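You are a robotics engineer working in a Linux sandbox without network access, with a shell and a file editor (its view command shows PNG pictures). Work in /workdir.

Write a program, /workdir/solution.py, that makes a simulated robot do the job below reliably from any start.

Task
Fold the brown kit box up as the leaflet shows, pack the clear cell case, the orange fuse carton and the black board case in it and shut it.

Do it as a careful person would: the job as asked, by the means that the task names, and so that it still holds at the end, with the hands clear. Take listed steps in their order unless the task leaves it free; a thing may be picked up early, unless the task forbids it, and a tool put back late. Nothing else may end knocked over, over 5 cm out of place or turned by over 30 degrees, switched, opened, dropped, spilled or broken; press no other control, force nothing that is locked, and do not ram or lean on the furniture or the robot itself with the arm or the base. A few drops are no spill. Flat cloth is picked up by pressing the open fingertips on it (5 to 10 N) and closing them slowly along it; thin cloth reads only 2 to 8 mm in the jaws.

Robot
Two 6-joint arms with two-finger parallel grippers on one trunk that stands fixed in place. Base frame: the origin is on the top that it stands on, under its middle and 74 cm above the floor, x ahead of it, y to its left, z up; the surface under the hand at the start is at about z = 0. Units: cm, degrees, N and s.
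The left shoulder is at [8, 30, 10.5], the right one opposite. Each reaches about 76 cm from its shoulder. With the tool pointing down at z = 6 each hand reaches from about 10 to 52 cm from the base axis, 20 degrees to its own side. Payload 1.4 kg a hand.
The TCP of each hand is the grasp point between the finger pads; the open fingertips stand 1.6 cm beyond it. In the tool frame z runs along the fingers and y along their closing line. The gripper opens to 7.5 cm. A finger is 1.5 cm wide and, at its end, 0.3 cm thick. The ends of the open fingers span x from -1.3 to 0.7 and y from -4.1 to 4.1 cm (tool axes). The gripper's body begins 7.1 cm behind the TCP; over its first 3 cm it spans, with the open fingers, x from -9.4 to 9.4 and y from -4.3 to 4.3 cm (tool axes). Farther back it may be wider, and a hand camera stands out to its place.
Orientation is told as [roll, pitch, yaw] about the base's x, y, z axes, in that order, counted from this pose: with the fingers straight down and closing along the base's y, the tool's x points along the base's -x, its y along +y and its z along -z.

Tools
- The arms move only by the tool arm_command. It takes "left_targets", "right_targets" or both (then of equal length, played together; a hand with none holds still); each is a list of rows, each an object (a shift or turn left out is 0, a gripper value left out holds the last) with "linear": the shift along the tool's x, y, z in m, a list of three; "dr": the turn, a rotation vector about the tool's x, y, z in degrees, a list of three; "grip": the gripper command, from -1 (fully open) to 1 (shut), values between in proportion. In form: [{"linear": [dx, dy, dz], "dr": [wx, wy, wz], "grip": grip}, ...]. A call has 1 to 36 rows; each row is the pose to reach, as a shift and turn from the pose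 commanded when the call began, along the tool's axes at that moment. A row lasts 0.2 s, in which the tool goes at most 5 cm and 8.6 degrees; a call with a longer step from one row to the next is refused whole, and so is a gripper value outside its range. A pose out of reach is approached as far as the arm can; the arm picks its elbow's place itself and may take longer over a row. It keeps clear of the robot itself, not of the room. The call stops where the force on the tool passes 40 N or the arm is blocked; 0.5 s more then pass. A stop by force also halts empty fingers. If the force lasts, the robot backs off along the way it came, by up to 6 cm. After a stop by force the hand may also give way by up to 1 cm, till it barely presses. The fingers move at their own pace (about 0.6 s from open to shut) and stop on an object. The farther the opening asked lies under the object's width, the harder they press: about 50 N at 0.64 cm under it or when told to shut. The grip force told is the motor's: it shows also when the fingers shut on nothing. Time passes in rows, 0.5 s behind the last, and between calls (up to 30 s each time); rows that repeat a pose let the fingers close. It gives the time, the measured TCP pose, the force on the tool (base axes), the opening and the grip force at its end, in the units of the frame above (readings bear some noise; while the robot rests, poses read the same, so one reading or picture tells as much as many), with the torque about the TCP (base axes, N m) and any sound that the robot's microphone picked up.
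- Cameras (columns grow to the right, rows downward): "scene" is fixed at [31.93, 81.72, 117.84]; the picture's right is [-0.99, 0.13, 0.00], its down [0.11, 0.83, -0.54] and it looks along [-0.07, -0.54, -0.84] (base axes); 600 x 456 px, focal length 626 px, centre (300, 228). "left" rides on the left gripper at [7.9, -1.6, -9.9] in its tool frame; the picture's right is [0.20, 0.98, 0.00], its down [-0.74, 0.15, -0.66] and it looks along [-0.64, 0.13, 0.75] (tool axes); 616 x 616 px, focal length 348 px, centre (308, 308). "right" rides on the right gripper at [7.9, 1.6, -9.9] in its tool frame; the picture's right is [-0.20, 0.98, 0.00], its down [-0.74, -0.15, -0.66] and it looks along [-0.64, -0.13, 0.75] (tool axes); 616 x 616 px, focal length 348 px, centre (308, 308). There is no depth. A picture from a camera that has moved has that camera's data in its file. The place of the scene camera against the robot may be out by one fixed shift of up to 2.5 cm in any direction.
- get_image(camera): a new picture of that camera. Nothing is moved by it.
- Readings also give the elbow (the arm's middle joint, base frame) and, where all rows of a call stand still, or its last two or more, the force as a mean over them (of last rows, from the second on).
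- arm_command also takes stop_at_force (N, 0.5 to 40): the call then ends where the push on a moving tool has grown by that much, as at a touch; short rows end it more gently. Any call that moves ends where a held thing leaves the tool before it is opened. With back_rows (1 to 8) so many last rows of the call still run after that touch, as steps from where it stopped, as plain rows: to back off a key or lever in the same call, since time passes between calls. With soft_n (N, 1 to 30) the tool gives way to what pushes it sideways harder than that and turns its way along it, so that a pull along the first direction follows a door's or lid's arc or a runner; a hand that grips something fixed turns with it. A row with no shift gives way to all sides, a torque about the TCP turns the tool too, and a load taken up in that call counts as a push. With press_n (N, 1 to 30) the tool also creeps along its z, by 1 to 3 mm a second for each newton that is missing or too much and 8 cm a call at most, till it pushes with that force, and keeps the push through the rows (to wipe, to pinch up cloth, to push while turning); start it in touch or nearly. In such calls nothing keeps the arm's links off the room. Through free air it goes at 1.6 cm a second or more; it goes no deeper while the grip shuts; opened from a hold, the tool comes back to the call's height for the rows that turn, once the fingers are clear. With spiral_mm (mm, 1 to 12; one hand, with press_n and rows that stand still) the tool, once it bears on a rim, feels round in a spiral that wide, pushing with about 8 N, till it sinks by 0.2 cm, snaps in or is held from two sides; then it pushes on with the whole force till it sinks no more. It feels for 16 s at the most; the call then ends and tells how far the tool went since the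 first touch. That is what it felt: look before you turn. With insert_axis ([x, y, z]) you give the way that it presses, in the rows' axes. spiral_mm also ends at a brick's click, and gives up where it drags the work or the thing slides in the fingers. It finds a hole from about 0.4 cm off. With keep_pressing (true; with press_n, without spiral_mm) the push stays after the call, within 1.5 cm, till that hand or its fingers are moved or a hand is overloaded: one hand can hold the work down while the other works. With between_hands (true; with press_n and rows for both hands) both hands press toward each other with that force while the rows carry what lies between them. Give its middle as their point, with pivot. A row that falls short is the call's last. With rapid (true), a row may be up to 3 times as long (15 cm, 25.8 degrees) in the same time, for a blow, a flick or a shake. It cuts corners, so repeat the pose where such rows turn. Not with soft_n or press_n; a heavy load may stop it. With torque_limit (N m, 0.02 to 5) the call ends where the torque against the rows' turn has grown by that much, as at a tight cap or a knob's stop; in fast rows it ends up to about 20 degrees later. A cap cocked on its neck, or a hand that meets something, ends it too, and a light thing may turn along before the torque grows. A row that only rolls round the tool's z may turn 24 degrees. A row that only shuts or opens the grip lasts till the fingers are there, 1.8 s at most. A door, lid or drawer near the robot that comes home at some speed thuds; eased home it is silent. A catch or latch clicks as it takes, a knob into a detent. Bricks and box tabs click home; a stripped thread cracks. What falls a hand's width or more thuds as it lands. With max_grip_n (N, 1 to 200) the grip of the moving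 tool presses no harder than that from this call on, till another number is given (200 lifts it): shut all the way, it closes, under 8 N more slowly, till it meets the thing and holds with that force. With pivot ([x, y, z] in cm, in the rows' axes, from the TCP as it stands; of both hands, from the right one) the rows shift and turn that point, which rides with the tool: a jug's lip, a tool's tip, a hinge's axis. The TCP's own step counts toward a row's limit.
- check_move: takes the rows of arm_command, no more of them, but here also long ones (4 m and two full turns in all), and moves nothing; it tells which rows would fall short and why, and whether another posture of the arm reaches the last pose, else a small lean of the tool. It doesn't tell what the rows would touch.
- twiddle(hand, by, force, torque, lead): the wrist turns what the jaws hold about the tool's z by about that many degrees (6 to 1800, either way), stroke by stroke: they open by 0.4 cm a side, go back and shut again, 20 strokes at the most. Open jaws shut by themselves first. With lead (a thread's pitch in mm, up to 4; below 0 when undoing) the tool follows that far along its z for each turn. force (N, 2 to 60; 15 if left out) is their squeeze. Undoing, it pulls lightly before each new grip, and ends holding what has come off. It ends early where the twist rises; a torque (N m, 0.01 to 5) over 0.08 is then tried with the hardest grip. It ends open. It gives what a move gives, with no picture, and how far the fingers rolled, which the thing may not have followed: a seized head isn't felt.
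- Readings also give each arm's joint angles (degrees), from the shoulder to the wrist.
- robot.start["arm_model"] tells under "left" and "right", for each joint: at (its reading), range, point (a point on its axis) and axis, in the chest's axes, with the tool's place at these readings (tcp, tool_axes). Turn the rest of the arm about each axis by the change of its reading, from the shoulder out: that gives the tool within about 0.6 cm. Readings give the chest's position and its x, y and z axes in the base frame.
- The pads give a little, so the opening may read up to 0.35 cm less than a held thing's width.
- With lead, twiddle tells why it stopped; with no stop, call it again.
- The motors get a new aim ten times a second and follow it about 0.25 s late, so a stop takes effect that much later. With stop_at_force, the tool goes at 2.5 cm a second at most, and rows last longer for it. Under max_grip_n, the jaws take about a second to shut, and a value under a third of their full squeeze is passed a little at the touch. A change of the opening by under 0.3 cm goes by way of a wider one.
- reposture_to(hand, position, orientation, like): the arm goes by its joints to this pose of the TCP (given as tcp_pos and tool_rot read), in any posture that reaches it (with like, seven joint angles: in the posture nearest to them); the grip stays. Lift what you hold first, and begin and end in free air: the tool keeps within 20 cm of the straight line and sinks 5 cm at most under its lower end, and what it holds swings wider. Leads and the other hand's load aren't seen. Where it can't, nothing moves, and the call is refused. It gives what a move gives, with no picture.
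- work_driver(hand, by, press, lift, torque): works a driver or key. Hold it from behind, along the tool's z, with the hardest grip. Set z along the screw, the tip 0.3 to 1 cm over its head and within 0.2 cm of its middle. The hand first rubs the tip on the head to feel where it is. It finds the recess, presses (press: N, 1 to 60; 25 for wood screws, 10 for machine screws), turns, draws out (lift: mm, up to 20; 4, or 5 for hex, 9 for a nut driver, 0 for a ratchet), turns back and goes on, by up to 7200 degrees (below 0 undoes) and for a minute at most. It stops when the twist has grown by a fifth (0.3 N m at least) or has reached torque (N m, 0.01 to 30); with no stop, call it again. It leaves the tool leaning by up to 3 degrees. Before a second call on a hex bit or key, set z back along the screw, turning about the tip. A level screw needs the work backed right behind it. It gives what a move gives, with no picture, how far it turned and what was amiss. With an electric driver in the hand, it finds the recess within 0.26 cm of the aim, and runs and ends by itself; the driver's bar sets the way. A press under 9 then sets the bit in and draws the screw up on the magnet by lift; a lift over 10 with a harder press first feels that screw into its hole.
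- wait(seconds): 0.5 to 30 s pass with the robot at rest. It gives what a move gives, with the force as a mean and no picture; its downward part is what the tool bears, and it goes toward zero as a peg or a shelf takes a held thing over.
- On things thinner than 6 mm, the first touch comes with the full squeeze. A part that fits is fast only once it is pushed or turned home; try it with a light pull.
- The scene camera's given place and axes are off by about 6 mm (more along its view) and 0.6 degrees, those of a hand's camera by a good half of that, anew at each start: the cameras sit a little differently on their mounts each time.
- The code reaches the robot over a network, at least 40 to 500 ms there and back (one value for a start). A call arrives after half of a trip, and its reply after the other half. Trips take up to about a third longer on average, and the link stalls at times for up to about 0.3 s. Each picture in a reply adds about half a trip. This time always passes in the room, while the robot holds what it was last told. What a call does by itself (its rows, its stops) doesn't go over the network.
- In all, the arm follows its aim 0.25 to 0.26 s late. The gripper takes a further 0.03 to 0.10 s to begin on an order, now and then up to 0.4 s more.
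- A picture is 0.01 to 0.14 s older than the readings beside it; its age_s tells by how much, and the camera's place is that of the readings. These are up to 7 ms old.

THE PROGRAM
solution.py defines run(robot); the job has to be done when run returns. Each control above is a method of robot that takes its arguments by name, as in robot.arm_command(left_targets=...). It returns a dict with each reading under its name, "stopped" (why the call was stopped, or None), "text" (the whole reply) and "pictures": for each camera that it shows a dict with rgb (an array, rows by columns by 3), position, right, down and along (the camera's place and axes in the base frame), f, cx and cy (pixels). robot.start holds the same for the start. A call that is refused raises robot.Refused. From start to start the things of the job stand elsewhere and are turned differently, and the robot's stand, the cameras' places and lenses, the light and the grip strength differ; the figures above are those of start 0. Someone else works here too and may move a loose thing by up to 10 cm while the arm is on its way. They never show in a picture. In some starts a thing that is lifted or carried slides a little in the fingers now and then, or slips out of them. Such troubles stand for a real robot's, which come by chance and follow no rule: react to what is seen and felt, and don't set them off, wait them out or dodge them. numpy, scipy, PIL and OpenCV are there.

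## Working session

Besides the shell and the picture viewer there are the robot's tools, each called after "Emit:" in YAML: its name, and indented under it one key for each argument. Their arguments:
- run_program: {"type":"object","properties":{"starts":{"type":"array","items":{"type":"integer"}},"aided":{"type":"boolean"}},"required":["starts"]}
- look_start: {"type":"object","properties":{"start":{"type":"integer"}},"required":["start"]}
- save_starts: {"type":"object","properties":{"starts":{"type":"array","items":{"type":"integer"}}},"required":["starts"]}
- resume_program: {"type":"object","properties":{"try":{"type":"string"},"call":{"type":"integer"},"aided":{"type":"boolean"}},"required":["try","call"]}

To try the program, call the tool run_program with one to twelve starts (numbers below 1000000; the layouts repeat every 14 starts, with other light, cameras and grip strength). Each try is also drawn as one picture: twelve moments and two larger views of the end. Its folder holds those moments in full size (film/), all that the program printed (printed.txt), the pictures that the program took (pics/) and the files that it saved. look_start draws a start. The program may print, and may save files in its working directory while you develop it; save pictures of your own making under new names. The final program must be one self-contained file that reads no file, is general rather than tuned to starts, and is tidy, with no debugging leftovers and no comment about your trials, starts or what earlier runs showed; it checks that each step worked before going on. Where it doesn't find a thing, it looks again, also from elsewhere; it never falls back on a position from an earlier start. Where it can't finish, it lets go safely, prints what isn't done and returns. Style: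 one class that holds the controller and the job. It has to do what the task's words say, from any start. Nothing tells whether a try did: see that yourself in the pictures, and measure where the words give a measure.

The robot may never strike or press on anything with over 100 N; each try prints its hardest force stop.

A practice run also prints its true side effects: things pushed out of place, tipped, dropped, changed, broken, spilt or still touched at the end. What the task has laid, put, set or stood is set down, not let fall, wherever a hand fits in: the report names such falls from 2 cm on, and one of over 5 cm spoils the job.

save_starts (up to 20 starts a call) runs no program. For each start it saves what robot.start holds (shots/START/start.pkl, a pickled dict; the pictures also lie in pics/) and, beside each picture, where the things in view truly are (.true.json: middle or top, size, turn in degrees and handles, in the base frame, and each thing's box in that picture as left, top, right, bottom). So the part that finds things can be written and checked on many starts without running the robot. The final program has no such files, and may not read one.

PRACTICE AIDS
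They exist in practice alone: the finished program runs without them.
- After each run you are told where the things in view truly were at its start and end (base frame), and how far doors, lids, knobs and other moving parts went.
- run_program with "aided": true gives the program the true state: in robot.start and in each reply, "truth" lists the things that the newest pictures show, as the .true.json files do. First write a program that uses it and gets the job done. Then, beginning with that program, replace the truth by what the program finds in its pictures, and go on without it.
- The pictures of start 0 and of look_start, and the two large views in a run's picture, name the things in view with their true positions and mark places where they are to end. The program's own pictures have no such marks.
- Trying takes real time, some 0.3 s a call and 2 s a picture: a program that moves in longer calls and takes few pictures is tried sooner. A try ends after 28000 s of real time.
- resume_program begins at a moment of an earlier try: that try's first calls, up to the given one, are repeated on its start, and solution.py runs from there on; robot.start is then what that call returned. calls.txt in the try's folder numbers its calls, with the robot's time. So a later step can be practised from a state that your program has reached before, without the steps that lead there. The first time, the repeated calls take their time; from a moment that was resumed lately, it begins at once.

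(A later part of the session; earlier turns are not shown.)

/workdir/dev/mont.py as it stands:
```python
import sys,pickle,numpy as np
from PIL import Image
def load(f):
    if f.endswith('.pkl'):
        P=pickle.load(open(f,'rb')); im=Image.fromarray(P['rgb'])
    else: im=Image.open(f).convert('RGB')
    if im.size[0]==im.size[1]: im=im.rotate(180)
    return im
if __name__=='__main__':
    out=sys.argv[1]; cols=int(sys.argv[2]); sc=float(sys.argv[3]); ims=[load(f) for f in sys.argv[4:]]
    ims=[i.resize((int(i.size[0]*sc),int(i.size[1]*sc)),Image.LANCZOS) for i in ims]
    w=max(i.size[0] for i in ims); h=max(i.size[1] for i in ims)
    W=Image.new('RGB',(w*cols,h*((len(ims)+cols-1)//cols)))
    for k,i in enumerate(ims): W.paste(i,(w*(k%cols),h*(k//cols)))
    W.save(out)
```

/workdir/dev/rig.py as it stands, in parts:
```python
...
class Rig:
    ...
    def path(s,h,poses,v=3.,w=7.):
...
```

```bash
cd /workdir; grep -n "def " src/30_eyes.py src/10_motion.py src/07_state.py src/20_plans.py; sed -n '/def see_item/,$p' src/30_eyes.py; sed -n '/def work/,/def rise/p' src/10_motion.py | head -120
```

```text
src/30_eyes.py:2:    def eye(self, view, state=None):
src/30_eyes.py:12:    def eye_rates(self, view, eye):
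src/30_eyes.py:19:    def believe(self, state, doubt):
src/30_eyes.py:27:    def snap(self, camera, picture=None):
src/30_eyes.py:53:    def on_tool(self, view):
src/30_eyes.py:57:    def see_fingertips(self, view):
src/30_eyes.py:70:    def robot_in(self, view):
src/30_eyes.py:86:    def outline_rates(self, view, eye, outline, pose, folds):
src/30_eyes.py:98:    def fit_box(self, view, start, doubt):
src/30_eyes.py:123:    def fit_guesses(self, view, pose, spread_, guesses):
src/30_eyes.py:133:    def accept(self, view, fit):
src/30_eyes.py:138:    def see_box(self, view, guesses=()):
src/30_eyes.py:149:    def search_box(self, view, middle, spans, guesses=()):
src/30_eyes.py:161:    def discover_box(self, view, guesses=()):
src/30_eyes.py:166:    def on_ground(self, view, solids=()):
src/30_eyes.py:174:    def remember(self, view):
src/30_eyes.py:179:    def find_leaflet(self):
src/30_eyes.py:184:        def votes(pose):
src/30_eyes.py:193:    def map_table(self):
src/30_eyes.py:208:        def straight(yaw):
src/30_eyes.py:223:    def cell(grid, points):
src/30_eyes.py:227:    def ground_room(self, points, overhang=0.):
src/30_eyes.py:234:    def see_item(self, name, view, floor=0.):
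src/30_eyes.py:253:            def covered(pose):
src/30_eyes.py:257:            def score(pose):
src/10_motion.py:5:    def __init__(self, robot):
src/10_motion.py:22:    def pose(self):
src/10_motion.py:26:    def pose(self, pose):
src/10_motion.py:30:    def folds(self):
src/10_motion.py:34:    def lid_angle(self):
src/10_motion.py:38:    def raised(self):
src/10_motion.py:42:    def expect(self, folds, spread_=6.):
src/10_motion.py:49:    def loosen(self, spread_):
src/10_motion.py:55:    def read_angles(self, hand):
src/10_motion.py:60:    def tool(self, hand, q, errors=None):
src/10_motion.py:67:    def angles(self, hand, tip, axes):
src/10_motion.py:75:    def way_at(self, hand, q, width):
src/10_motion.py:79:    def here(self, hand):
src/10_motion.py:82:    def strain(self, hand, q, rows):
src/10_motion.py:90:    def room(self, hand, q, width, points=None):
src/10_motion.py:102:    def body_room(hand, middle):
src/10_motion.py:110:    def rate(self, hand, rows, points=None):
src/10_motion.py:123:    def arms_apart(self, hand, q, width):
src/10_motion.py:128:    def free_room(self, hand, q, width, points):
src/10_motion.py:134:    def obstacles(self, but=None, box_pose=None):
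src/10_motion.py:143:    def call(self, control, **arguments):
src/10_motion.py:150:    def pause(self, seconds):
src/10_motion.py:153:    def rows_for(self, hand, path):
src/10_motion.py:164:    def targets_for(self, hand, rows):
src/10_motion.py:170:    def send(self, paths, **options):
src/10_motion.py:192:    def fall_short(self, rows, reports):
src/10_motion.py:202:    def give_up(self, hands, reason):
src/10_motion.py:207:    def lead(self, hand, q):
src/10_motion.py:216:    def move(self, ways, step=2., **options):
src/10_motion.py:226:    def work(self, ways, step=2., **options):
src/10_motion.py:230:    def lag(self, hand, push):
src/10_motion.py:236:    def follow(self, hand, ways, most, step=1., slack=SLACK, patience=1):
src/10_motion.py:252:    def rise(self, hand, height):
src/10_motion.py:258:    def route(self, hand, goal, width):
src/10_motion.py:262:        def line(a, b):
src/10_motion.py:265:        def free_part(q):
src/10_motion.py:269:        def grow(tree, toward):
src/10_motion.py:299:    def travel(self, hand, way):
src/10_motion.py:308:    def settle(self, hand):
src/10_motion.py:319:    def park(self, hand, needed=None):
src/10_motion.py:321:        def room(q):
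src/10_motion.py:330:    def make_way(self, hand, rows):
src/10_motion.py:334:    def park_both(self):
src/10_motion.py:340:    def let_go(self):
src/07_state.py:16:def lineage(name):
src/07_state.py:23:def error_rates(hand, q, point):
src/07_state.py:33:def fold_slots(creases):
src/07_state.py:37:def loosened(doubt, slots, spread_):
src/07_state.py:44:def corrected(doubt, rates, misses, noises):
src/07_state.py:52:def box_in(state):
src/20_plans.py:2:    def hold_rooms(self, hand, pose, hold):
src/20_plans.py:17:    def best_plan(self, pose, options):
src/20_plans.py:51:    def reach_room(self, option, poses):
src/20_plans.py:67:    def is_flat(self):
src/20_plans.py:71:    def stations(self, step):
src/20_plans.py:89:    def station(self, step, options, plan_at, least=0.):
src/20_plans.py:111:    def bring(self, step, options, plan_at):
src/20_plans.py:123:    def options(self, step):
src/20_plans.py:125:        def hold(ways, *changes, stages=None, tilt=0., margin=.8, leave=hovering):
src/20_plans.py:178:    def tip_options(self, end, angle):
src/20_plans.py:189:    def tip_plan(self, pose, options):
    def see_item(self, name, view, floor=0.):
        """The pose of a thing in a picture and the share of it that shows there; a share of 0 where it doesn't."""
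        item, eye, best = ITEMS[name], self.eye(view), (0., None)
        solid = np.array(list(product((-.5, .5), (-.5, .5), (0, 1)))) * item.seen + floor * Z
        weights, own = evidence(view, item.sort, .4), view.sorts == item.sort
        weights[(view.sorts == BROWN) & ndimage.binary_dilation(own, iterations=3)] = .4
        parts, count = ndimage.label(cv2.morphologyEx(own.astype(np.uint8), cv2.MORPH_CLOSE, np.ones((5, 5))))
        sizes = np.bincount(parts[own], minlength=count + 1)
        for part in np.argsort(-sizes)[:4]:
            if not part or sizes[part] < 25:
                continue
            middle = np.argwhere(parts == part).mean(0)[::-1]
            place = cast(eye, middle[None], solid[-1, 2])[0]
            scale = eye.lens[0] / project(eye, place)[1]
            if sizes[part] < 4 * scale ** 2 or self.ground_room(place * vec(1, 1, 0), -2) < -1:
                continue
            low, high = np.maximum(middle - 8 * scale, 0).astype(int), (middle + 8 * scale).astype(int)
            window, near = np.s_[low[1]:high[1], low[0]:high[0]], eye._replace(lens=eye.lens - np.r_[0, low])

            def covered(pose):
                R, t = frame_of(pose)
                return cover(np.zeros(weights[window].shape, np.uint8), near, [solid @ R.T + t])

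            def score(pose):
                return np.vdot(covered(pose), weights[window])

            start = max((vec(place[0], place[1], yaw) for yaw in range(0, 180, 15)), key=score)
            total, pose = climb(score, start, vec(.8, .8, 8), 5)
            R, t = frame_of(pose)
            area = cv2.contourArea(cv2.convexHull(project(eye, solid @ R.T + t)[0].astype(np.float32)))
            best = max(best, (total / area / item.share, pose), key=lambda b: b[0])
        return best

    def work(self, ways, step=2., **options):
        """The same for ways in the box frame."""
        self.move({hand: placed(list_, self.pose) for hand, list_ in ways.items()}, step, **options)

    def lag(self, hand, push):
        """How many cm the fingertips trail their aim along a push, and how many cm they give to each newton of it."""
        aim, q = self.aim[hand]._replace(force=push), self.wanted[hand]
        give = links(hand, q + self.strain(hand, q, stacked([aim]))[0])[0][5] - links(hand, q)[0][5]
        return (aim.tip - self.here(hand).tip) @ push, give @ push * 1.1

    def follow(self, hand, ways, most, step=1., slack=SLACK, patience=1):
        """Pushes something along ways in the box frame, with as much more or less force as keeps the fingers on them."""
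        extra = 0.
        for way in between(self.aim[hand], placed(ways, self.pose), step, newtons=30):
            newtons = np.linalg.norm(way.force)
            push = way.force / max(newtons, 1e-6)
            for _ in range(patience):
                extra = np.clip(extra, -newtons, most - newtons)
                self.move({hand: [way._replace(force=push * (newtons + extra))]}, .5)
                if not newtons:
                    break
                behind, give = self.lag(hand, push)
                extra += .8 * (behind + slack) / give
                if behind + slack < .35:
                    break

    def rise(self, hand, height):
```

```bash
cd /workdir; cat dev/tail.py; cat dev/load.py; cat dev/dryall.sh
```

```text
import pickle, time, os, sys, linecache, traceback
np.set_printoptions(precision=1,suppress=True,linewidth=200)
TN={'left side':'left side','right side':'right side','front wall':'front','wall top':'rim','inner wall':'inner','back wall':'back','lid':'lid','lid flap':'flap','left lid wing':'left wing','right lid wing':'right wing',**{f'{a} {b} ear':f'{a} {b} ear' for a in HANDS for b in ('front','back')}}
def short(n): return ''.join(w[0] for w in n.split()).upper() if ' ' in n else n
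class Spy:
    def __init__(s,r,g): s.r=r; s.g=g; s.start=r.start; s.Refused=r.Refused; s.n=0; s.pics=0; s.truth={}; s.note(r.start)
    def note(s,o):
        s.time=o.get('time_s',getattr(s,'time',0))
        for t in o.get('truth') or []: s.truth[t['name']]=t
    def __getattr__(s,k):
        def f(**kw):
            s.n+=1; o=getattr(s.r,k)(**kw); s.note(o); s.pics+=k=='get_image'
            if k in('arm_command','wait','reposture_to'):
                extra=[l for l in o['text'].split('\n') if l and not l.startswith(('time_s','left_','right_','chest','left joints allow','right joints allow','stops so far'))]
                if extra or o['stopped']: s.g.log('    !',[e[:150] for e in extra],o['left_ft_force'],o['right_ft_force'])
            return o
        return f
class Dev(BoxPacker):
    last_step=None; first_step=None
    def __init__(s,robot):
        s.logf=open('log.txt','w'); s.dry=getattr(robot,'__dict__',{}).get('dry'); s.aided=bool(robot.start.get('truth')); s.records=[]; super().__init__(Spy(robot,s))
    def log(s,*a): print(f'#{s.robot.n} t{s.robot.time:.0f}',*a,file=s.logf,flush=True)
    def tfolds(s): return {TN[n[14:]]:t['now'] for n,t in s.robot.truth.items() if 'now' in t and n[14:] in TN}
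    def tpose(s):
        t=s.robot.truth.get('brown kit box'); return vec(t['centre'][0],t['centre'][1],wrap(t['yaw']+90)) if t else 0*Z
    def titem(s,n):
        t=s.robot.truth.get(n); return vec(*t['centre'][:2],t['yaw']+90) if t else 0*Z
    def tl(s):
        t=s.robot.truth.get('brown kit box')
        if not t: return ''
        now=s.tfolds(); old=s.__dict__.setdefault('seen',{}); out=[]
            if abs(v-old.get(k,0))>1.5: out.append(f'{short(k)}={v:.0f}'); old[k]=v
        if distance(s.tpose(),old.get('pose',0*Z))>.35: old['pose']=s.tpose(); out.append(f'box{s.tpose()}')
        return ' '.join(out)+(f" tilt{t['tilt']} z{t['centre'][2]}" if t['tilt'] or t['centre'][2]>.25 else '')
    def st(s,tag,*hands):
        R,t=frame_of(s.pose); out=[]
        for h in hands:
            w=s.here(h); out.append(f"{h[0]} {R.T@(w.tip-t)} e{R.T@(w.tip-s.aim[h].tip)} F{(R.T@vec(*s.readings[h+'_ft_force'])).round(0)} w{w.width:.1f}")
        s.log(tag,*out,'|',s.tl())
    def tag(s):
        f=sys._getframe(2); m=re.findall(r"stages\['(.*?)'\]",linecache.getline(f.f_code.co_filename,f.f_lineno))
        return '  '+('+'.join(m) or f.f_code.co_name)
    def move(s,ways,*a,**k):
        if s.dry and (s.robot.r.sliding or s.robot.r.dragging): ways={h:[eased(w,-.8*Z*(w.force[2]<-3)) for w in l] for h,l in ways.items()}
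        super().move(ways,*a,**k)
    def work(s,ways,*a,**k): tag=s.tag(); super().work(ways,*a,**k); tag.strip()=='lift_edge' or s.st(tag,*ways)
    def follow(s,h,*a,**k): tag=s.tag(); super().follow(h,*a,**k); s.st(tag+f' f{np.linalg.norm(s.aim[h].force):.0f}',h)
    def lag(s,h,push):
        b,c=super().lag(h,push)
        return (-SLACK if s.dry else b),c
    def snap(s,c,p=None):
        v=super().snap(c,p); s.records.append(dict(n=s.robot.n,pic=s.robot.pics,camera=c,state=s.state.copy(),doubt=s.doubt.astype(np.float32),tpose=s.tpose(),tfolds=s.tfolds(),
            readings={k:x for k,x in s.readings.items() if k not in('pictures','truth','text','arm_model')})); return v
    def fit_guesses(s,*a): s.fit=super().fit_guesses(*a); return s.fit
    def rel(s):
        return wrap(s.pose-s.tpose()) if s.aided else s.pose
    def see_box(s,v,g=()):
        p=s.pose; r=super().see_box(v,g); s.log('  see',v.camera,r,s.fit.right,s.fit.wrong,'d',wrap(s.pose-p),'err',s.rel(),{short(k):round(s.folds[k]) for k in (g[0] if g else ())} or ''); return r
    def search_box(s,v,*a): r=super().search_box(v,*a); s.log('  search',v.camera,r,s.pose,'err',s.rel()); return r
    def map_table(s): r=super().map_table(); s.log('  map',r,len(s.blocks)); return r
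    def calibrate(s,h,*a):
        r=super().calibrate(h,*a)
        if r is not None: s.log('CAL',h,r,s.errors[h][:6],s.errors[h][12:21])
        return r
    def see_item(s,n,v,*a):
        r=super().see_item(n,v,*a); d=r[1]-s.titem(n) if r[0] else 0*Z; d[2]=wrap(2*d[2])/2; s.log('  item',n.split()[1],v.camera,round(r[0],2),'err',d); return r
    def station(s,step,*a):
        t=time.process_time(); r=super().station(step,*a); s.log('  station',step,round(r[0],2),r[1],f'cpu{time.process_time()-t:.1f}'); return r
    def bring(s,step,*a):
        p=super().bring(step,*a); w=next(iter(p.stages.values()))[0] if p.stages else None
        s.log('PLAN',step,s.pose,round(p.room,1),p.hand,*((w.tip,w.axes[:,2],w.finger) if w else ()),*[f'hold{h.tip}{h.axes[:,2]}' for h in (p.holds if isinstance(p.holds,list) else [])]); return p
    def slide(s,h,grip,poses):
        s.log(' slide',h,grip.tip,grip.axes[:,2],len(poses),poses[-1])
        if s.dry: s.robot.r.sliding=h
        try: super().slide(h,grip,poses)
        finally:
            if s.dry: s.robot.r.sliding=None
    def carry(s,n,goal,**k):
        s.log('CARRY',n,s.items[n],goal); super().carry(n,goal,**k)
        R,t=frame_of(s.tpose()); T=s.robot.truth.get(n)
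        if T: s.log('  lies',s.in_box(s.items[n]) if k else s.items[n],'truly',R.T@(vec(*T['centre'])-t) if k else T['centre'],wrap(2*(T['yaw']+90-s.tpose()[2]))/2,T['tilt'])
    def drag(s,n):
        s.log('DRAG',n,s.items[n])
        if s.dry: s.robot.r.dragging=True
        try: super().drag(n)
        finally:
            if s.dry: s.robot.r.dragging=False
        s.log('  now',s.items.get(n))
    def lift_edge(s,h,ways): r=BoxPacker.lift_edge(s,h,ways); s.st(f'  lift {r} f{np.linalg.norm(s.aim[h].force):.1f}',h); return r
    def holds_item(s,n,h): s.log('  jaws',h,s.readings[h+'_gripper_width'],s.here(h).tip); return super().holds_item(n,h)
    def let_go(s): s.log('LET GO',repr(sys.exc_info()[1])); super().let_go()
    def inspect(s,h,guesses):
        if s.dry and sys._getframe(1).f_code.co_name!='achieve': s.robot.r.fold({'back':52,'lid':54,'flap':75} if os.environ.get('SPRING') and s.made.count('shut')==1 and s.made[-1]=='shut' else guesses[0])
        super().inspect(h,guesses)
        if s.aided: s.robot.get_image(camera='scene')
        T=s.tfolds(); s.log('SAW',*[f'{short(k)} {s.folds[k]:.0f}/{T.get(k,-99):.0f}±{np.sqrt(s.doubt[i,i]):.1f}' for k,i in zip(guesses[0],fold_slots(guesses[0]))],'|',s.tl())
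    def achieve(s,step,action,done,**k):
        s.count=s.__dict__.get('count',0)+1
        if s.first_step and s.count<s.first_step: return
        if True:
            pickle.dump({k:v for k,v in s.__dict__.items() if k in KEEP}|{'last':{h:tuple(v._replace(mount=tuple(v.mount),colours=v.colours.shape)) for h,v in s.last_views.items()}},open(f'ckpt{s.count:02d}_{s.robot.n}.pkl','wb'))
        s.log('STEP',s.count,step,action.__name__,f'cpu{time.process_time():.0f} pics{s.robot.pics}')
        if s.last_step and s.count>s.last_step: raise Trouble('end of test')
        super().achieve(step,action,done,**k)
    def restore(s,path):
        d=pickle.load(open(path,'rb')); s.state[:]=d.pop('state'); s.first_step=d.pop('count')
        for h,v in d.pop('last').items(): v=View(*v); s.last_views[h]=v._replace(mount=Eye(*v.mount),colours=np.zeros(v.colours,np.uint8))
        s.__dict__.update(d); s.aim={h:s.way_at(h,s.wanted[h],min(OPEN,s.readings[h+'_gripper_width'])) for h in HANDS}; s.survey=lambda:None
    def do_job(s):
        try: super().do_job()
        except Exception: s.log('CRASH',traceback.format_exc()); print('CRASH',traceback.format_exc()[-600:])
        s.log('END',f'cpu{time.process_time():.0f} pics{s.robot.pics}',s.tl())
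        if not s.dry: pickle.dump(s.records,open('records.pkl','wb'))
KEEP='state doubt sent wanted trailing unsettled tints table blocks items made packed mirror clicks count'.split()
def run(robot): Dev(robot).do_job()
import glob,pickle,json,time,sys,os
for _f in [None]:
    _src=''.join(open(f).read() for f in sorted(glob.glob('/workdir/src/*.py')))
    exec(compile(_src,'/workdir/build.py','exec')); open('/workdir/build.py','w').write(_src)
np.set_printoptions(precision=2,suppress=True,linewidth=170)
class Fake:
    def __init__(s,k): s.start=pickle.load(open(f'/workdir/shots/{k}/start.pkl','rb'))
def truths(k):
    T={}
    for f in glob.glob(f'/workdir/shots/{k}/pics/*.true.json'):
        J=json.load(open(f))
        for t in (J if isinstance(J,list) else J['things']): T[t['name']]=t
    return T
def blocks_of(T):
    B=[]
    if 'leaflet' in T: t=T['leaflet']; B.append(block(t['centre'],t['yaw'],t['size'],22))
    if 'parts bin' in T: t=T['parts bin']; B.append(block(t['centre'],t['yaw'],t['size']))
    return B
def short(n): return ''.join(w[0] for w in n.split()).upper() if ' ' in n else n
def ckpt(run,step):
    g=BoxPacker(Fake(0)); d=pickle.load(open(max(glob.glob((f'/tmp/dry/{run}' if isinstance(run,int) else f'/workdir/runs/{run}')+f'/ckpt{step:02d}_*'),key=os.path.getmtime),'rb')); g.state[:]=d.pop('state'); d.pop('last'); g.__dict__.update(d); g.readings=dict(g.readings)
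    g.aim={h:g.way_at(h,g.wanted[h],0.) for h in HANDS}; return g
#!/bin/bash
cd /workdir; cp solution.py /tmp/dry_sol.py
printf '%s\n' "$@" | xargs -P 2 -I{} sh -c 'timeout 500 python3 dev/sim.py {} /tmp/dry_sol.py > /tmp/dry/out{}.txt 2>&1'
for k in "$@"; do echo "== $k: $(tail -1 /tmp/dry/$k/log.txt | cut -c1-60) | $(tr '\n' ';' < /tmp/dry/out$k.txt | cut -c1-600)"; grep -h "HIT" /tmp/dry/$k/log.txt | cut -c1-90 | head -4; done
```

```bash
cd /workdir; ls runs/080_start118/pics | grep -E "^(77[0-9])"; grep -n -B3 -A6 "CARRY" runs/080_start118/log.txt | tail -50 | cut -c1-170; python3 dev/mont.py /tmp/m.png 3 0.6 runs/080_start118/pics/777_*.png runs/080_start120/pics/793_*.png runs/080_start125/pics/792_*.png runs/080_start121/pics/031_*.png runs/080_start121/pics/877_*.png runs/080_start115/pics/879_*.png
```

```text
776_left.json
776_left.png
779_left.json
779_left.png
34-#40 t68 CAL right True [-0.9  0.2  0.8  2.9 -1.5 -0.4] [ 0.1 -0.5 -0.6  0.8 -0.3 -0.4  0.   0.  -0.2]
35-#45 t80   item board right 0.99 err [ 0.3  0.1 -1.5]
36-#45 t80   now [ 8.5 10.3 43.5]
37:#45 t80 CARRY black board case [ 8.5 10.3 43.5] [43.  49.  27.2]
38-#50 t92   see left True 38 0 d [-0.  -0.   0.1] err [ 0.6 -0.3 -1.1] 
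39-#50 t92 CAL left True [ 0.2  0.1  0.4 -3.4 -1.4  1.9] [ 0.6 -1.  -0.1 -1.   0.2 -0.1 -0.1  0.2  0.4]
40-#54 t103   item board left 0.96 err [ 0.6 -0.   0. ]
41-#56 t108   jaws left 4.43 [ 8.6 10.3  0.8]
42-#58 t117   jaws left 4.43 [42.8 48.9  5.7]
43-#65 t125   item board left 1.16 err [ 1.  -0.2  0. ]
--
426-#758 t1357   slide l [-0.2 -9.   6.6] e[-0.2  0.3 -0.1] F[-3. -0. -4.] w3.5 | box[ 19.1  10.8 -59. ]
427-#760 t1358   see left True 169 0 d [ 0.2 -0.2  0.3] err [ 0.2 -0.1 -0.6] 
428-#760 t1358 PLAN pack [ 19.3  10.7 -59.6] 1.3 None
429:#760 t1358 CARRY clear cell case [55.8 50.4 46.5] [0. 5. 0.]
430-#764 t1367   item cell left 0.84 err [ 1.1 -0.4 -1.5]
431-#766 t1372   jaws left 4.38 [53.9 48.1  0.5]
432-#768 t1380   jaws left 4.38 [22.2 15.3  6. ]
433-#770 t1381   see left True 70 22 d [-0.1 -0.  -0. ] err [ 0.1 -0.2 -0.7] 
434-#777 t1390   item cell left 0.0 err [0. 0. 0.]
435-#777 t1390 LET GO Trouble('the clear cell case is not where it was')
--
446-#804 t1445   item board scene 0.92 err [0.9 0.4 3.5]
447-#804 t1445   station pack 1.46 [ 19.  10. -59.] cpu0.6
448-#804 t1445 PLAN pack [ 19.  10. -59.] 1.2 None
449:#804 t1445 CARRY orange fuse carton [35.3 54.6 65.5] [0. 0. 0.]
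450-#807 t1450   see left True 110 21 d [ 0.1  0.7 -1. ] err [ 0.  -0.3 -1. ] 
451-#807 t1450 CAL left True [ 0.2  0.1  0.9 -4.1 -1.4  1.5] [ 0.2 -1.  -0.1 -1.2  0.3  0.3  0.2  0.1  0.2]
452-#811 t1459   item fuse left 0.95 err [ 0.5 -0.2 -1.5]
453-#813 t1464   jaws left 3.16 [34.4 54.4  1.2]
454-#815 t1472   jaws left 3.16 [19.1  9.7  6.2]
455-#817 t1473   see left True 119 0 d [-0.  -0.  -0.1] err [-0.  -0.3 -1.1] 
--
480-#862 t1566   slide r [-0.  -9.4  6.6] e[-0.  -0.1 -0.1] F[ 0.  1. -3.] w2.5 | box[20.3 -8.7 91. ]
481-#864 t1567   see right True 65 4 d [ 0.5 -0.  -0.3] err [ 0.2 -0.3 -1.3] 
482-#864 t1567 PLAN pack [20.5 -9.  89.7] 0.3 None
483:#864 t1567 CARRY black board case [ 43.7  49.4 207. ] [-0. -5. -0.]
484-#869 t1579   item board left 1.12 err [ 0.6 -0.3  0. ]
485-#871 t1583   jaws left 4.43 [45.3 50.4  0.8]
486-#874 t1594   jaws left 4.43 [ 25.5 -11.3   5.5]
487-#876 t1595   see left True 49 0 d [-0.   0.1 -0.2] err [ 0.1 -0.2 -1.5] 
488-#883 t1604   item board left 1.14 err [-0.1 -0.5 -2.5]
489-#883 t1604   lies [ 0.2 -5.4 -1. ] truly [ 0.3 -5.4  1.4] 0.0 0Traceback (most recent call last):
  File "/workdir/dev/mont.py", line 10, in <module>
    out=sys.argv[1]; cols=int(sys.argv[2]); sc=float(sys.argv[3]); ims=[load(f) for f in sys.argv[4:]]
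                                                                        ~~~~^^^
  File "/workdir/dev/mont.py", line 6, in load
    else: im=Image.open(f).convert('RGB')
             ~~~~~~~~~~^^^
    fp = builtins.open(filename, "rb")
FileNotFoundError: [Errno 2] No such file or directory: 'runs/080_start118/pics/777_*.png'
```

View /tmp/m.png

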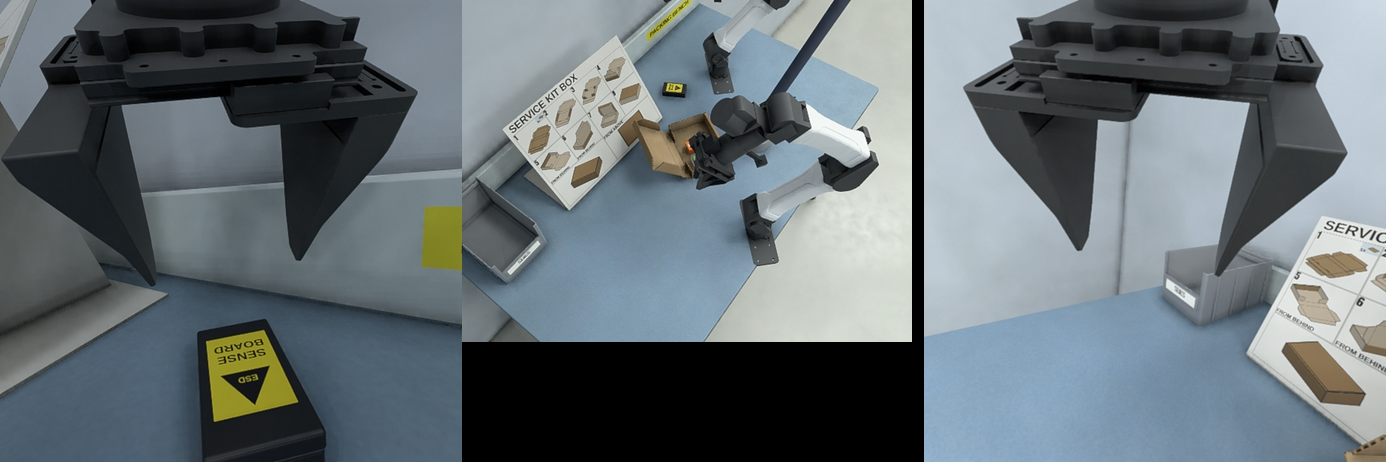

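```bash
cd /workdir; python3 dev/mont.py /tmp/m.png 3 0.7 runs/080_start118/pics/776_*.png runs/080_start120/pics/792_*.png runs/080_start125/pics/791_*.png runs/080_start121/pics/030_*.png runs/080_start121/pics/876_*.png runs/080_start115/pics/878_*.png; for k in 112 113 114 115 116 117 118 119 120 121 123 125; do echo == $k; sed -n '/STEP 18/,/STEP 21/p' runs/080_start$k/log.txt | grep -E "item .* (left|right) |lies|LET GO|CARRY" | cut -c1-110; done
```

```text
== 112
#810 t1494 CARRY clear cell case [  36.8   55.2 -142.5] [0. 5. 0.]
#814 t1514   item cell left 1.01 err [-0.3  0.2  0. ]
#827 t1536   item cell left 0.87 err [  0.1   0.2 -10.5]
#827 t1536   lies [ -0.    5.  -10.6] truly [0.2 4.8 1.5] 0.0 0
#828 t1536 CARRY orange fuse carton [ 48.9  47.2 202. ] [0. 0. 0.]
#831 t1550   item fuse left 0.99 err [-0.   0.4  1. ]
#844 t1573   item fuse left 0.86 err [-0.1  0.1 -1. ]
#844 t1573   lies [-0.3 -0.  -1.9] truly [-0.2  0.   1.7] -1.0 0
#862 t1612 CARRY black board case [ 27.2 -29.1   4. ] [-0. -5. -0.]
#866 t1621   item board right 0.9 err [ 0.1  0.1 -0.5]
#878 t1640   item board right 0.98 err [-0.2 -0.1  0.5]
#878 t1640   lies [-0.4 -5.1 -0.3] truly [-0.1 -4.9  1.4] 0.0 0
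== 113
#872 t1744 CARRY clear cell case [51.  60.3 64. ] [0. 5. 0.]
#879 t1759   item cell left 0.82 err [-0.8  0.9  1. ]
#892 t1786   item cell left 0.72 err [-0.6 -0.8  0. ]
#892 t1786   lies [0.2 4.5 0.1] truly [-0.7  4.7  1.5] 0.0 0
#893 t1786 CARRY orange fuse carton [52.6 50.2 65.5] [0. 0. 0.]
#896 t1794   item fuse left 0.95 err [-0.8  0.6  1. ]
#909 t1820   item fuse left 0.71 err [-1.1  0.5 -1.5]
#909 t1820   lies [-0.9  0.1 -1.3] truly [-0.4 -0.1  1.7] 0.0 0
#924 t1844 CARRY black board case [ 29.2 -27.1   8. ] [-0. -5. -0.]
#928 t1852   item board right 1.05 err [-0.6  0.1  1.5]
#940 t1873   item board right 1.09 err [-0.6 -0.1  0. ]
#940 t1873   lies [ 0.2 -4.9 -0.8] truly [ 0.1 -4.7  1.4] 0.0 0
== 114
#976 t1842 CARRY clear cell case [32.  51.  75.5] [0. 5. 0.]
#980 t1851   item cell left 0.81 err [-0.3  0.3  0. ]
#993 t1874   item cell left 0.77 err [-0.6  0.2 -5. ]
#993 t1874   lies [-0.2  4.8 -5.4] truly [-0.   4.8  1.5] -1.0 0
#994 t1874 CARRY orange fuse carton [47.6 34.9 56. ] [0. 0. 0.]
#998 t1884   item fuse left 1.03 err [-0.5  0.2 -1. ]
#1011 t1907   item fuse left 1.03 err [-0.5  0.2  0. ]
#1011 t1907   lies [-0.1 -0.1  0.7] truly [-0.1 -0.2  1.7] 0.0 0
#1026 t1936 CARRY black board case [ 47.9  51.7 207. ] [-0. -5. -0.]
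#1030 t1949   item board left 0.98 err [-0.3  0.2  0. ]
#1043 t1975   item board left 0.95 err [ -1.1   1.5 -88. ]
#1043 t1975   lies [ -0.2  -3.4 -88.2] truly [-0.1 -4.9  1.4] 0.0 0
#1043 t1975 CARRY black board case [ 19.7   0.6 107. ] [-0. -5. -0.]
#1046 t1981   item board left 1.1 err [-0.6 -0.   1.5]
#1050 t1989   item board right 1.06 err [-1.5 -0.2  1. ]
#1062 t2005   item board right 1.14 err [-0.3 -0.  -0.5]
#1062 t2005   lies [ 1.2 -5.2 -0.7] truly [ 1.  -5.   1.4] 0.0 0
== 115
#829 t1614 CARRY clear cell case [35.5 56.2 13.5] [0. 5. 0.]
#836 t1629   item cell left 1.01 err [-1.4  0.4  1. ]
#849 t1653   item cell left 0.88 err [-1.   0.4  4. ]
#849 t1653   lies [0.1 4.8 3. ] truly [0.3 4.7 1.5] 0.0 0
#861 t1678 CARRY orange fuse carton [54.2 48.8 90. ] [0. 0. 0.]
#866 t1692   item fuse left 0.84 err [-0.9  0.8  0.5]
#879 t1718   item fuse left 0.28 err [-1.1  0.7  0. ]
#879 t1718 LET GO Trouble('the orange fuse carton is not where it was')
#901 t1754 CARRY black board case [ 19.1 -18.9  39. ] [-0. -5. -0.]
#905 t1762   item board right 1.07 err [-0.6  0.1  0. ]
#917 t1782   item board right 1.09 err [-1.9 -0.2  2. ]
#917 t1782   lies [-1.2 -4.8  0.8] truly [-0.1 -4.9  1.4] -1.0 0
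== 116
#744 t1341 CARRY clear cell case [29.8 53.1 26. ] [0. 5. 0.]
#748 t1349   item cell left 0.85 err [ 1.  -0.3  1. ]
#761 t1370   item cell left 0.77 err [ 0.4 -0.2 -4.5]
#761 t1370   lies [-0.3  4.8 -5.2] truly [-0.2  4.9  1.5] -1.0 0
#765 t1381   item fuse left 0.61 err [ 0.9 -0.4 -3. ]
#770 t1390   item fuse left 0.65 err [ 0.9 -0.5 -2.5]
#770 t1390 CARRY orange fuse carton [49.8 39.2 99.5] [31.  57.  47.2]
#774 t1399   item fuse left 0.91 err [ 0.7 -0.6  0. ]
#785 t1421   item fuse left 0.88 err [ 0.8 -0.4 -2. ]
#785 t1421   lies [ 31.   56.9 226. ] truly [30.2, 57.3, 1.4] -73.0 0
#786 t1421 CARRY orange fuse carton [ 31.   56.9 226. ] [0. 0. 0.]
#789 t1426   item fuse left 0.88 err [ 0.8 -0.5 -1.5]
#802 t1450   item fuse left 0.91 err [ 0.5 -0.3 -1.5]
#802 t1450   lies [ 0.2 -0.  -0.2] truly [ 0.2 -0.   1.7] 1.0 0
#803 t1450 CARRY black board case [45.2 57.2 35.5] [-0. -5. -0.]
#807 t1460   item board left 1.04 err [ 0.8 -0.4  0. ]
#820 t1484   item board left 1.06 err [ 0.5 -0.3 -1. ]
#820 t1484   lies [ 0.1 -4.9 -0.6] truly [ 0.  -4.8  1.4] 0.0 0
== 117
#823 t1568 CARRY clear cell case [52.8 41.4 30. ] [0. 5. 0.]
#829 t1581   item cell left 1.0 err [0.1 0.  0. ]
#842 t1604   item cell left 0.88 err [-0.2 -0.1 -3. ]
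#842 t1604   lies [-0.5  4.8 -3.5] truly [-0.3  4.8  1.5] 0.0 0
#843 t1604 CARRY orange fuse carton [ 35.5  50.  153. ] [0. 0. 0.]
#846 t1611   item fuse left 0.88 err [-0.2 -0.1 -0.5]
#859 t1634   item fuse left 0.89 err [ 0.1 -0.4  0. ]
#859 t1634   lies [ 0.3  0.  -0.4] truly [ 0.2 -0.   1.7] 0.0 0
#874 t1657 CARRY black board case [ 29.2 -27.2   6.5] [-0. -5. -0.]
#878 t1665   item board right 1.09 err [ 0.1 -0.3  0. ]
#890 t1685   item board right 1.12 err [ 0.1 -0.3  0.5]
#890 t1685   lies [-0.2 -5.   0.7] truly [-0.2 -4.9  1.4] 1.0 0
== 118
#760 t1358 CARRY clear cell case [55.8 50.4 46.5] [0. 5. 0.]
#764 t1367   item cell left 0.84 err [ 1.1 -0.4 -1.5]
#777 t1390   item cell left 0.0 err [0. 0. 0.]
#777 t1390 LET GO Trouble('the clear cell case is not where it was')
#789 t1411   item cell right 0.0 err [0. 0. 0.]
#793 t1420   item cell right 0.0 err [0. 0. 0.]
#797 t1428   item cell right 0.0 err [0. 0. 0.]
#797 t1428   item cell right 0.0 err [0. 0. 0.]
#803 t1445   item cell left 0.64 err [ 0.5 -1.2  7. ]
#804 t1445 CARRY orange fuse carton [35.3 54.6 65.5] [0. 0. 0.]
#811 t1459   item fuse left 0.95 err [ 0.5 -0.2 -1.5]
#824 t1482   item fuse left 0.96 err [ 0.1 -0.1 -0.5]
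#824 t1482   lies [-0.2  0.   0.6] truly [-0.1 -0.2  1.7] 0.0 0
#864 t1567 CARRY black board case [ 43.7  49.4 207. ] [-0. -5. -0.]
#869 t1579   item board left 1.12 err [ 0.6 -0.3  0. ]
#883 t1604   item board left 1.14 err [-0.1 -0.5 -2.5]
#883 t1604   lies [ 0.2 -5.4 -1. ] truly [ 0.3 -5.4  1.4] 0.0 0
== 119
#775 t1431 CARRY clear cell case [50.3 34.3 50. ] [0. 5. 0.]
#778 t1437   item cell left 0.82 err [-0.9  0.2  0. ]
#791 t1459   item cell left 0.75 err [-1.   0.2  0.5]
#791 t1459   lies [-0.2  4.9  0.3] truly [0.1 5.  1.5] 0.0 0
#792 t1459 CARRY orange fuse carton [42.9 40.5 45. ] [0. 0. 0.]
#796 t1468   item fuse left 1.03 err [-1.   0.3  1. ]
#809 t1491   item fuse left 1.04 err [-0.7  0.   0. ]
#809 t1491   lies [-0. -0.  0.] truly [ 0.  -0.1  1.7] 0.0 0
#810 t1491 CARRY black board case [36.9 55.3 39.5] [-0. -5. -0.]
#813 t1498   item board left 1.17 err [-0.9  0.1  1. ]
#826 t1522   item board left 1.13 err [-0.6 -0.1  0. ]
#826 t1522   lies [-0.1 -5.1  0. ] truly [-0.1 -5.2  1.4] 0.0 0
== 120
#776 t1404 CARRY clear cell case [51.1 37.  15. ] [0. 5. 0.]
#780 t1413   item cell left 0.89 err [ 0.4 -0.7 -1.5]
#793 t1434   item cell left 0.0 err [0. 0. 0.]
#793 t1434 LET GO Trouble('the clear cell case is not where it was')
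#801 t1444 CARRY orange fuse carton [43.9 60.4 28.5] [0. 0. 0.]
#807 t1456   item fuse left 0.96 err [ 0.8 -0.6  0.5]
#820 t1480   item fuse left 0.87 err [ 0.2 -0.1 -2.5]
#820 t1480   lies [-0.4  0.1 -1.7] truly [0.  0.  1.7] 0.0 0
#835 t1522 CARRY black board case [ 33.   55.2 222. ] [-0. -5. -0.]
#843 t1540   item board left 1.1 err [ 0.9 -0.5  1. ]
#856 t1562   item board left 1.07 err [  0.1   0.1 -77. ]
#856 t1562   lies [ -0.4  -4.5 -78.1] truly [-0.1 -5.   1.4] -2.0 0
#856 t1562 CARRY black board case [ 19.6  10.4 102. ] [-0. -5. -0.]
#859 t1566   item board left 1.04 err [ -0.9   0.5 -12.5]
#863 t1577   item board right 1.15 err [-0.7 -0.8  2.5]
#867 t1585   item board left 1.17 err [ -0.1  -0.3 -16. ]
#872 t1597   item board right 1.1 err [ 0.9 -0.8 13. ]
#884 t1614   item board right 1.1 err [ 0.8 -0.4 37. ]
#884 t1614   lies [ 0.1 -4.9 30. ] truly [-0.3 -4.9  1.4] -8.0 0
#884 t1614 CARRY black board case [ 20.1   9.9 210. ] [-0. -5. -0.]
#888 t1622   item board right 1.15 err [-0.5 -0.9 12.5]
#892 t1630   item board left 1.16 err [-0.1 -0.9  0. ]
#897 t1642   item board right 1.11 err [ 0.7 -0.5 24. ]
#901 t1650   item board right 1.15 err [ -0.2  -0.3 -23.5]
#913 t1668   item board right 1.16 err [ -0.1  -0.6 -11. ]
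#913 t1668   lies [ 0.5 -5.1 -9.1] truly [ 1.1 -4.9  1.4] 1.0 0
== 121
#860 t1492 CARRY clear cell case [ 26.8 -56.5 129. ] [0. 5. 0.]
#864 t1514   item cell right 0.97 err [1.3 0.  0. ]
#877 t1537   item cell right 0.75 err [  0.1  -1.5 -37. ]
#877 t1537   lies [ -1.4   6.  -37.5] truly [-0.1  5.2  1.5] 0.0 0
#877 t1537 CARRY clear cell case [ 18.7 -15.  247. ] [0. 5. 0.]
#880 t1540   item cell right 0.83 err [ 0.3 -0.3 -1. ]
#880 t1540 LET GO Trouble('no hand can carry the clear cell case')
#904 t1579 CARRY orange fuse carton [ 21.2  21.8 150. ] [0. 0. 0.]
#908 t1588   item fuse left 0.97 err [ 0.2  0.  -0.5]
#920 t1607   item fuse left 0.96 err [0.5 0.1 0.5]
#920 t1607   lies [ 0.3 -0.  -0.6] truly [ 0.  -0.1  1.7] 0.0 0
#932 t1626 CARRY black board case [ 12.5 -47.6 124. ] [-0. -5. -0.]
#936 t1634   item board right 1.06 err [ 1.2 -0.1 -2. ]
#949 t1657   item board right 1.13 err [-0.6 -0.   2. ]
#949 t1657   lies [-1.  -4.7  1.2] truly [-0.  -4.6  1.4] 0.0 0
== 123
#835 t1457 CARRY clear cell case [25.8 47.2 32. ] [0. 5. 0.]
#838 t1463   item cell left 0.9 err [-0.7  0.6  0. ]
#841 t1465   item cell left 1.01 err [-0.7  0.2  0.5]
#853 t1484   item cell left 0.92 err [-0.6  0.6  2. ]
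#853 t1484   lies [0.  4.8 0.9] truly [0.3 4.9 1.5] -1.0 0
#854 t1484 CARRY orange fuse carton [52.3 32.8 53. ] [0. 0. 0.]
#858 t1493   item fuse left 1.01 err [-0.5  0.8  0.5]
#871 t1514   item fuse left 1.02 err [-0.3  0.2 -1. ]
#871 t1514   lies [ 0.   0.1 -1. ] truly [-0.1  0.   1.7] 0.0 0
#886 t1540 CARRY black board case [ 49.2  49.  205.5] [-0. -5. -0.]
#890 t1550   item board left 1.12 err [-0.4  0.6  0.5]
#903 t1574   item board left 1.12 err [-0.2  0.4  1. ]
#903 t1574   lies [ 0.2 -4.8  0.8] truly [ 0.  -4.9  1.4] 0.0 0
== 125
#741 t1294 CARRY clear cell case [41.5 52.5 -4.5] [0. 5. 0.]
#747 t1304   item cell left 1.0 err [-1.6  0.3  1. ]
#760 t1325   item cell left 0.87 err [-1.3  0.2  2. ]
#760 t1325   lies [0.  4.9 1.2] truly [0.4 4.9 1.5] 0.0 0
#775 t1353 CARRY orange fuse carton [ 55.7  41.9 173.5] [0. 0. 0.]
#779 t1363   item fuse left 0.93 err [-1.   0.5  0.5]
#792 t1388   item fuse left 0.0 err [0. 0. 0.]
#792 t1388 LET GO Trouble('the orange fuse carton is not where it was')
#800 t1399 CARRY orange fuse carton [15.9  8.3  8. ] [0. 0. 0.]
#807 t1411   item fuse left 0.68 err [-1.   0.   2.5]
#810 t1413   item fuse left 0.9 err [-0.4  0.1  1. ]
#822 t1428   item fuse left 0.94 err [-0.5  0.1  0. ]
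#822 t1428   lies [-0.2  0.3 -0.7] truly [-0.9  0.2  1.7] 0.0 0
#823 t1428 CARRY black board case [ 29.   53.1 225.5] [-0. -5. -0.]
#826 t1439   item board left 1.09 err [-1.3  0.2  0.5]
#839 t1460   item board left 1.13 err [-1.1 -0.1  1. ]
#839 t1460   lies [-0.4 -4.8  0.3] truly [-0.3 -4.9  1.4] 0.0 0Traceback (most recent call last):
  File "/workdir/dev/mont.py", line 10, in <module>
    out=sys.argv[1]; cols=int(sys.argv[2]); sc=float(sys.argv[3]); ims=[load(f) for f in sys.argv[4:]]
                                                                        ~~~~^^^
  File "/workdir/dev/mont.py", line 6, in load
    else: im=Image.open(f).convert('RGB')
             ~~~~~~~~~~^^^
    fp = builtins.open(filename, "rb")
FileNotFoundError: [Errno 2] No such file or directory: 'runs/080_start120/pics/792_*.png'
```

View /tmp/m.png

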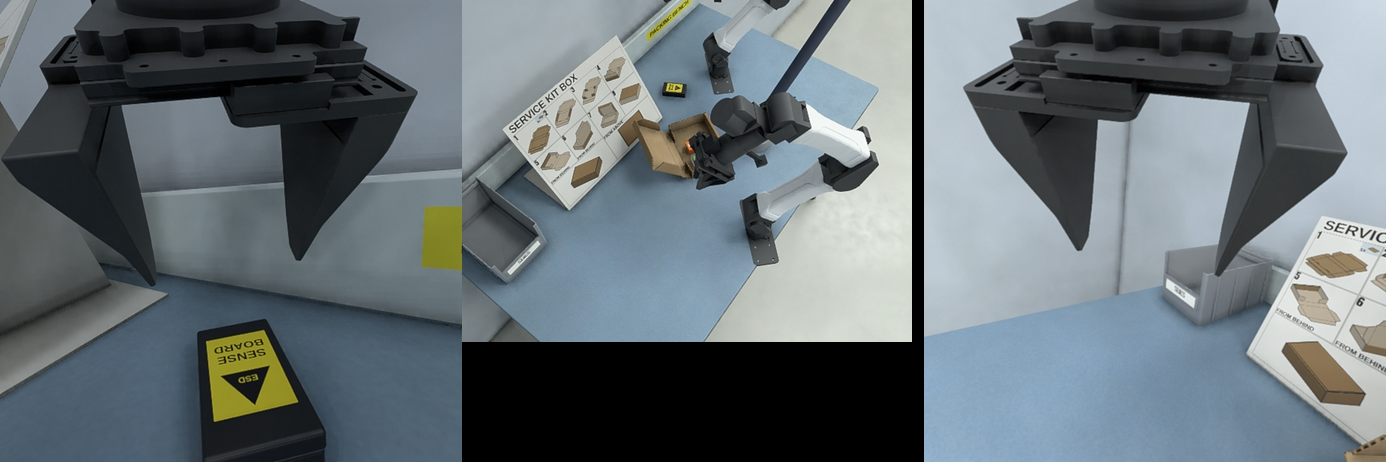

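```bash
cd /workdir; cat > dev/near.py <<'E'
import sys,glob,os
for a in sys.argv[1:]:
    r,k,n,c=a.split(':'); fs=glob.glob(f'/workdir/runs/{r}_start{k}/pics/*_{c}.png')
    f=min(fs,key=lambda f:abs(int(os.path.basename(f).split('_')[0])-int(n))); print(f)
E
python3 dev/near.py 080:118:777:left 080:120:793:left 080:125:792:left 080:114:1043:left 080:121:877:right 080:120:856:left | tee /tmp/fs; python3 dev/mont.py /tmp/m2.png 3 0.7 $(cat /tmp/fs)
```

```text
/workdir/runs/080_start118/pics/776_left.png
/workdir/runs/080_start120/pics/794_left.png
/workdir/runs/080_start125/pics/790_left.png
/workdir/runs/080_start114/pics/1041_left.png
/workdir/runs/080_start121/pics/881_right.png
/workdir/runs/080_start120/pics/858_left.png
```

View /tmp/m2.png

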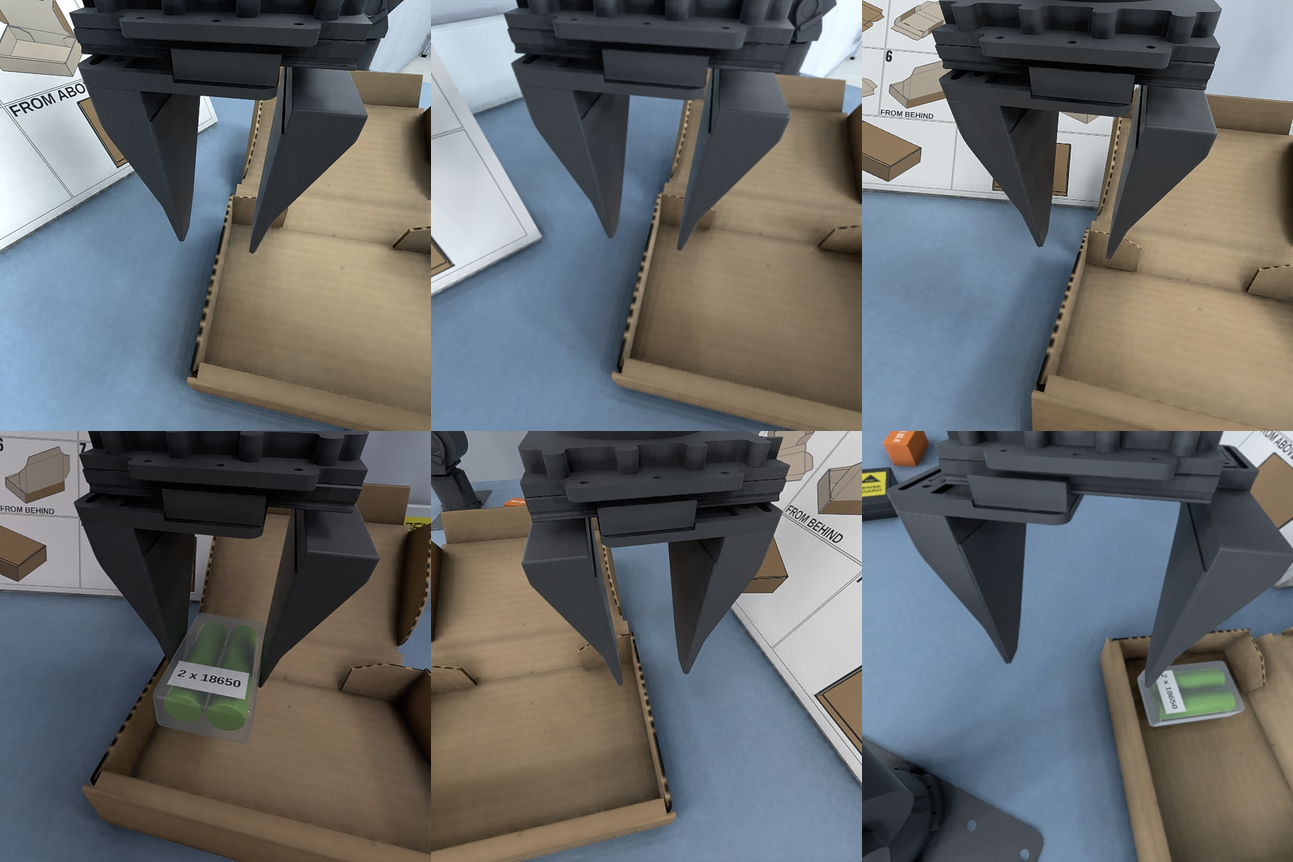

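```bash
cd /workdir; cat > dev/near.py <<'E'
import sys,glob,os,pickle
def pic_of(r,k,n):
    d=f'/workdir/runs/{r}_start{k}'; R=pickle.load(open(d+'/records.pkl','rb')); rec=[x for x in R if x['n']==int(n)][-1]
    fs=sorted(glob.glob(d+'/pics/*.png'),key=lambda f:int(os.path.basename(f).split('_')[0])); fs=[f for f in fs if int(os.path.basename(f).split('_')[0])>0]
    return fs[rec['pic']-1],rec
if __name__=='__main__':
    for a in sys.argv[1:]: print(pic_of(*a.split(':')[:3])[0])
E
python3 dev/near.py 080:118:777:left 080:120:793:left 080:125:792:left 080:114:1043:left 080:121:877:right 080:120:856:left | tee /tmp/fs; python3 dev/mont.py /tmp/m2.png 3 0.7 $(cat /tmp/fs)
```

```text
/workdir/runs/080_start118/pics/830_left.png
/workdir/runs/080_start120/pics/847_left.png
/workdir/runs/080_start125/pics/843_left.png
/workdir/runs/080_start114/pics/1098_left.png
/workdir/runs/080_start121/pics/929_right.png
/workdir/runs/080_start120/pics/910_left.png
```

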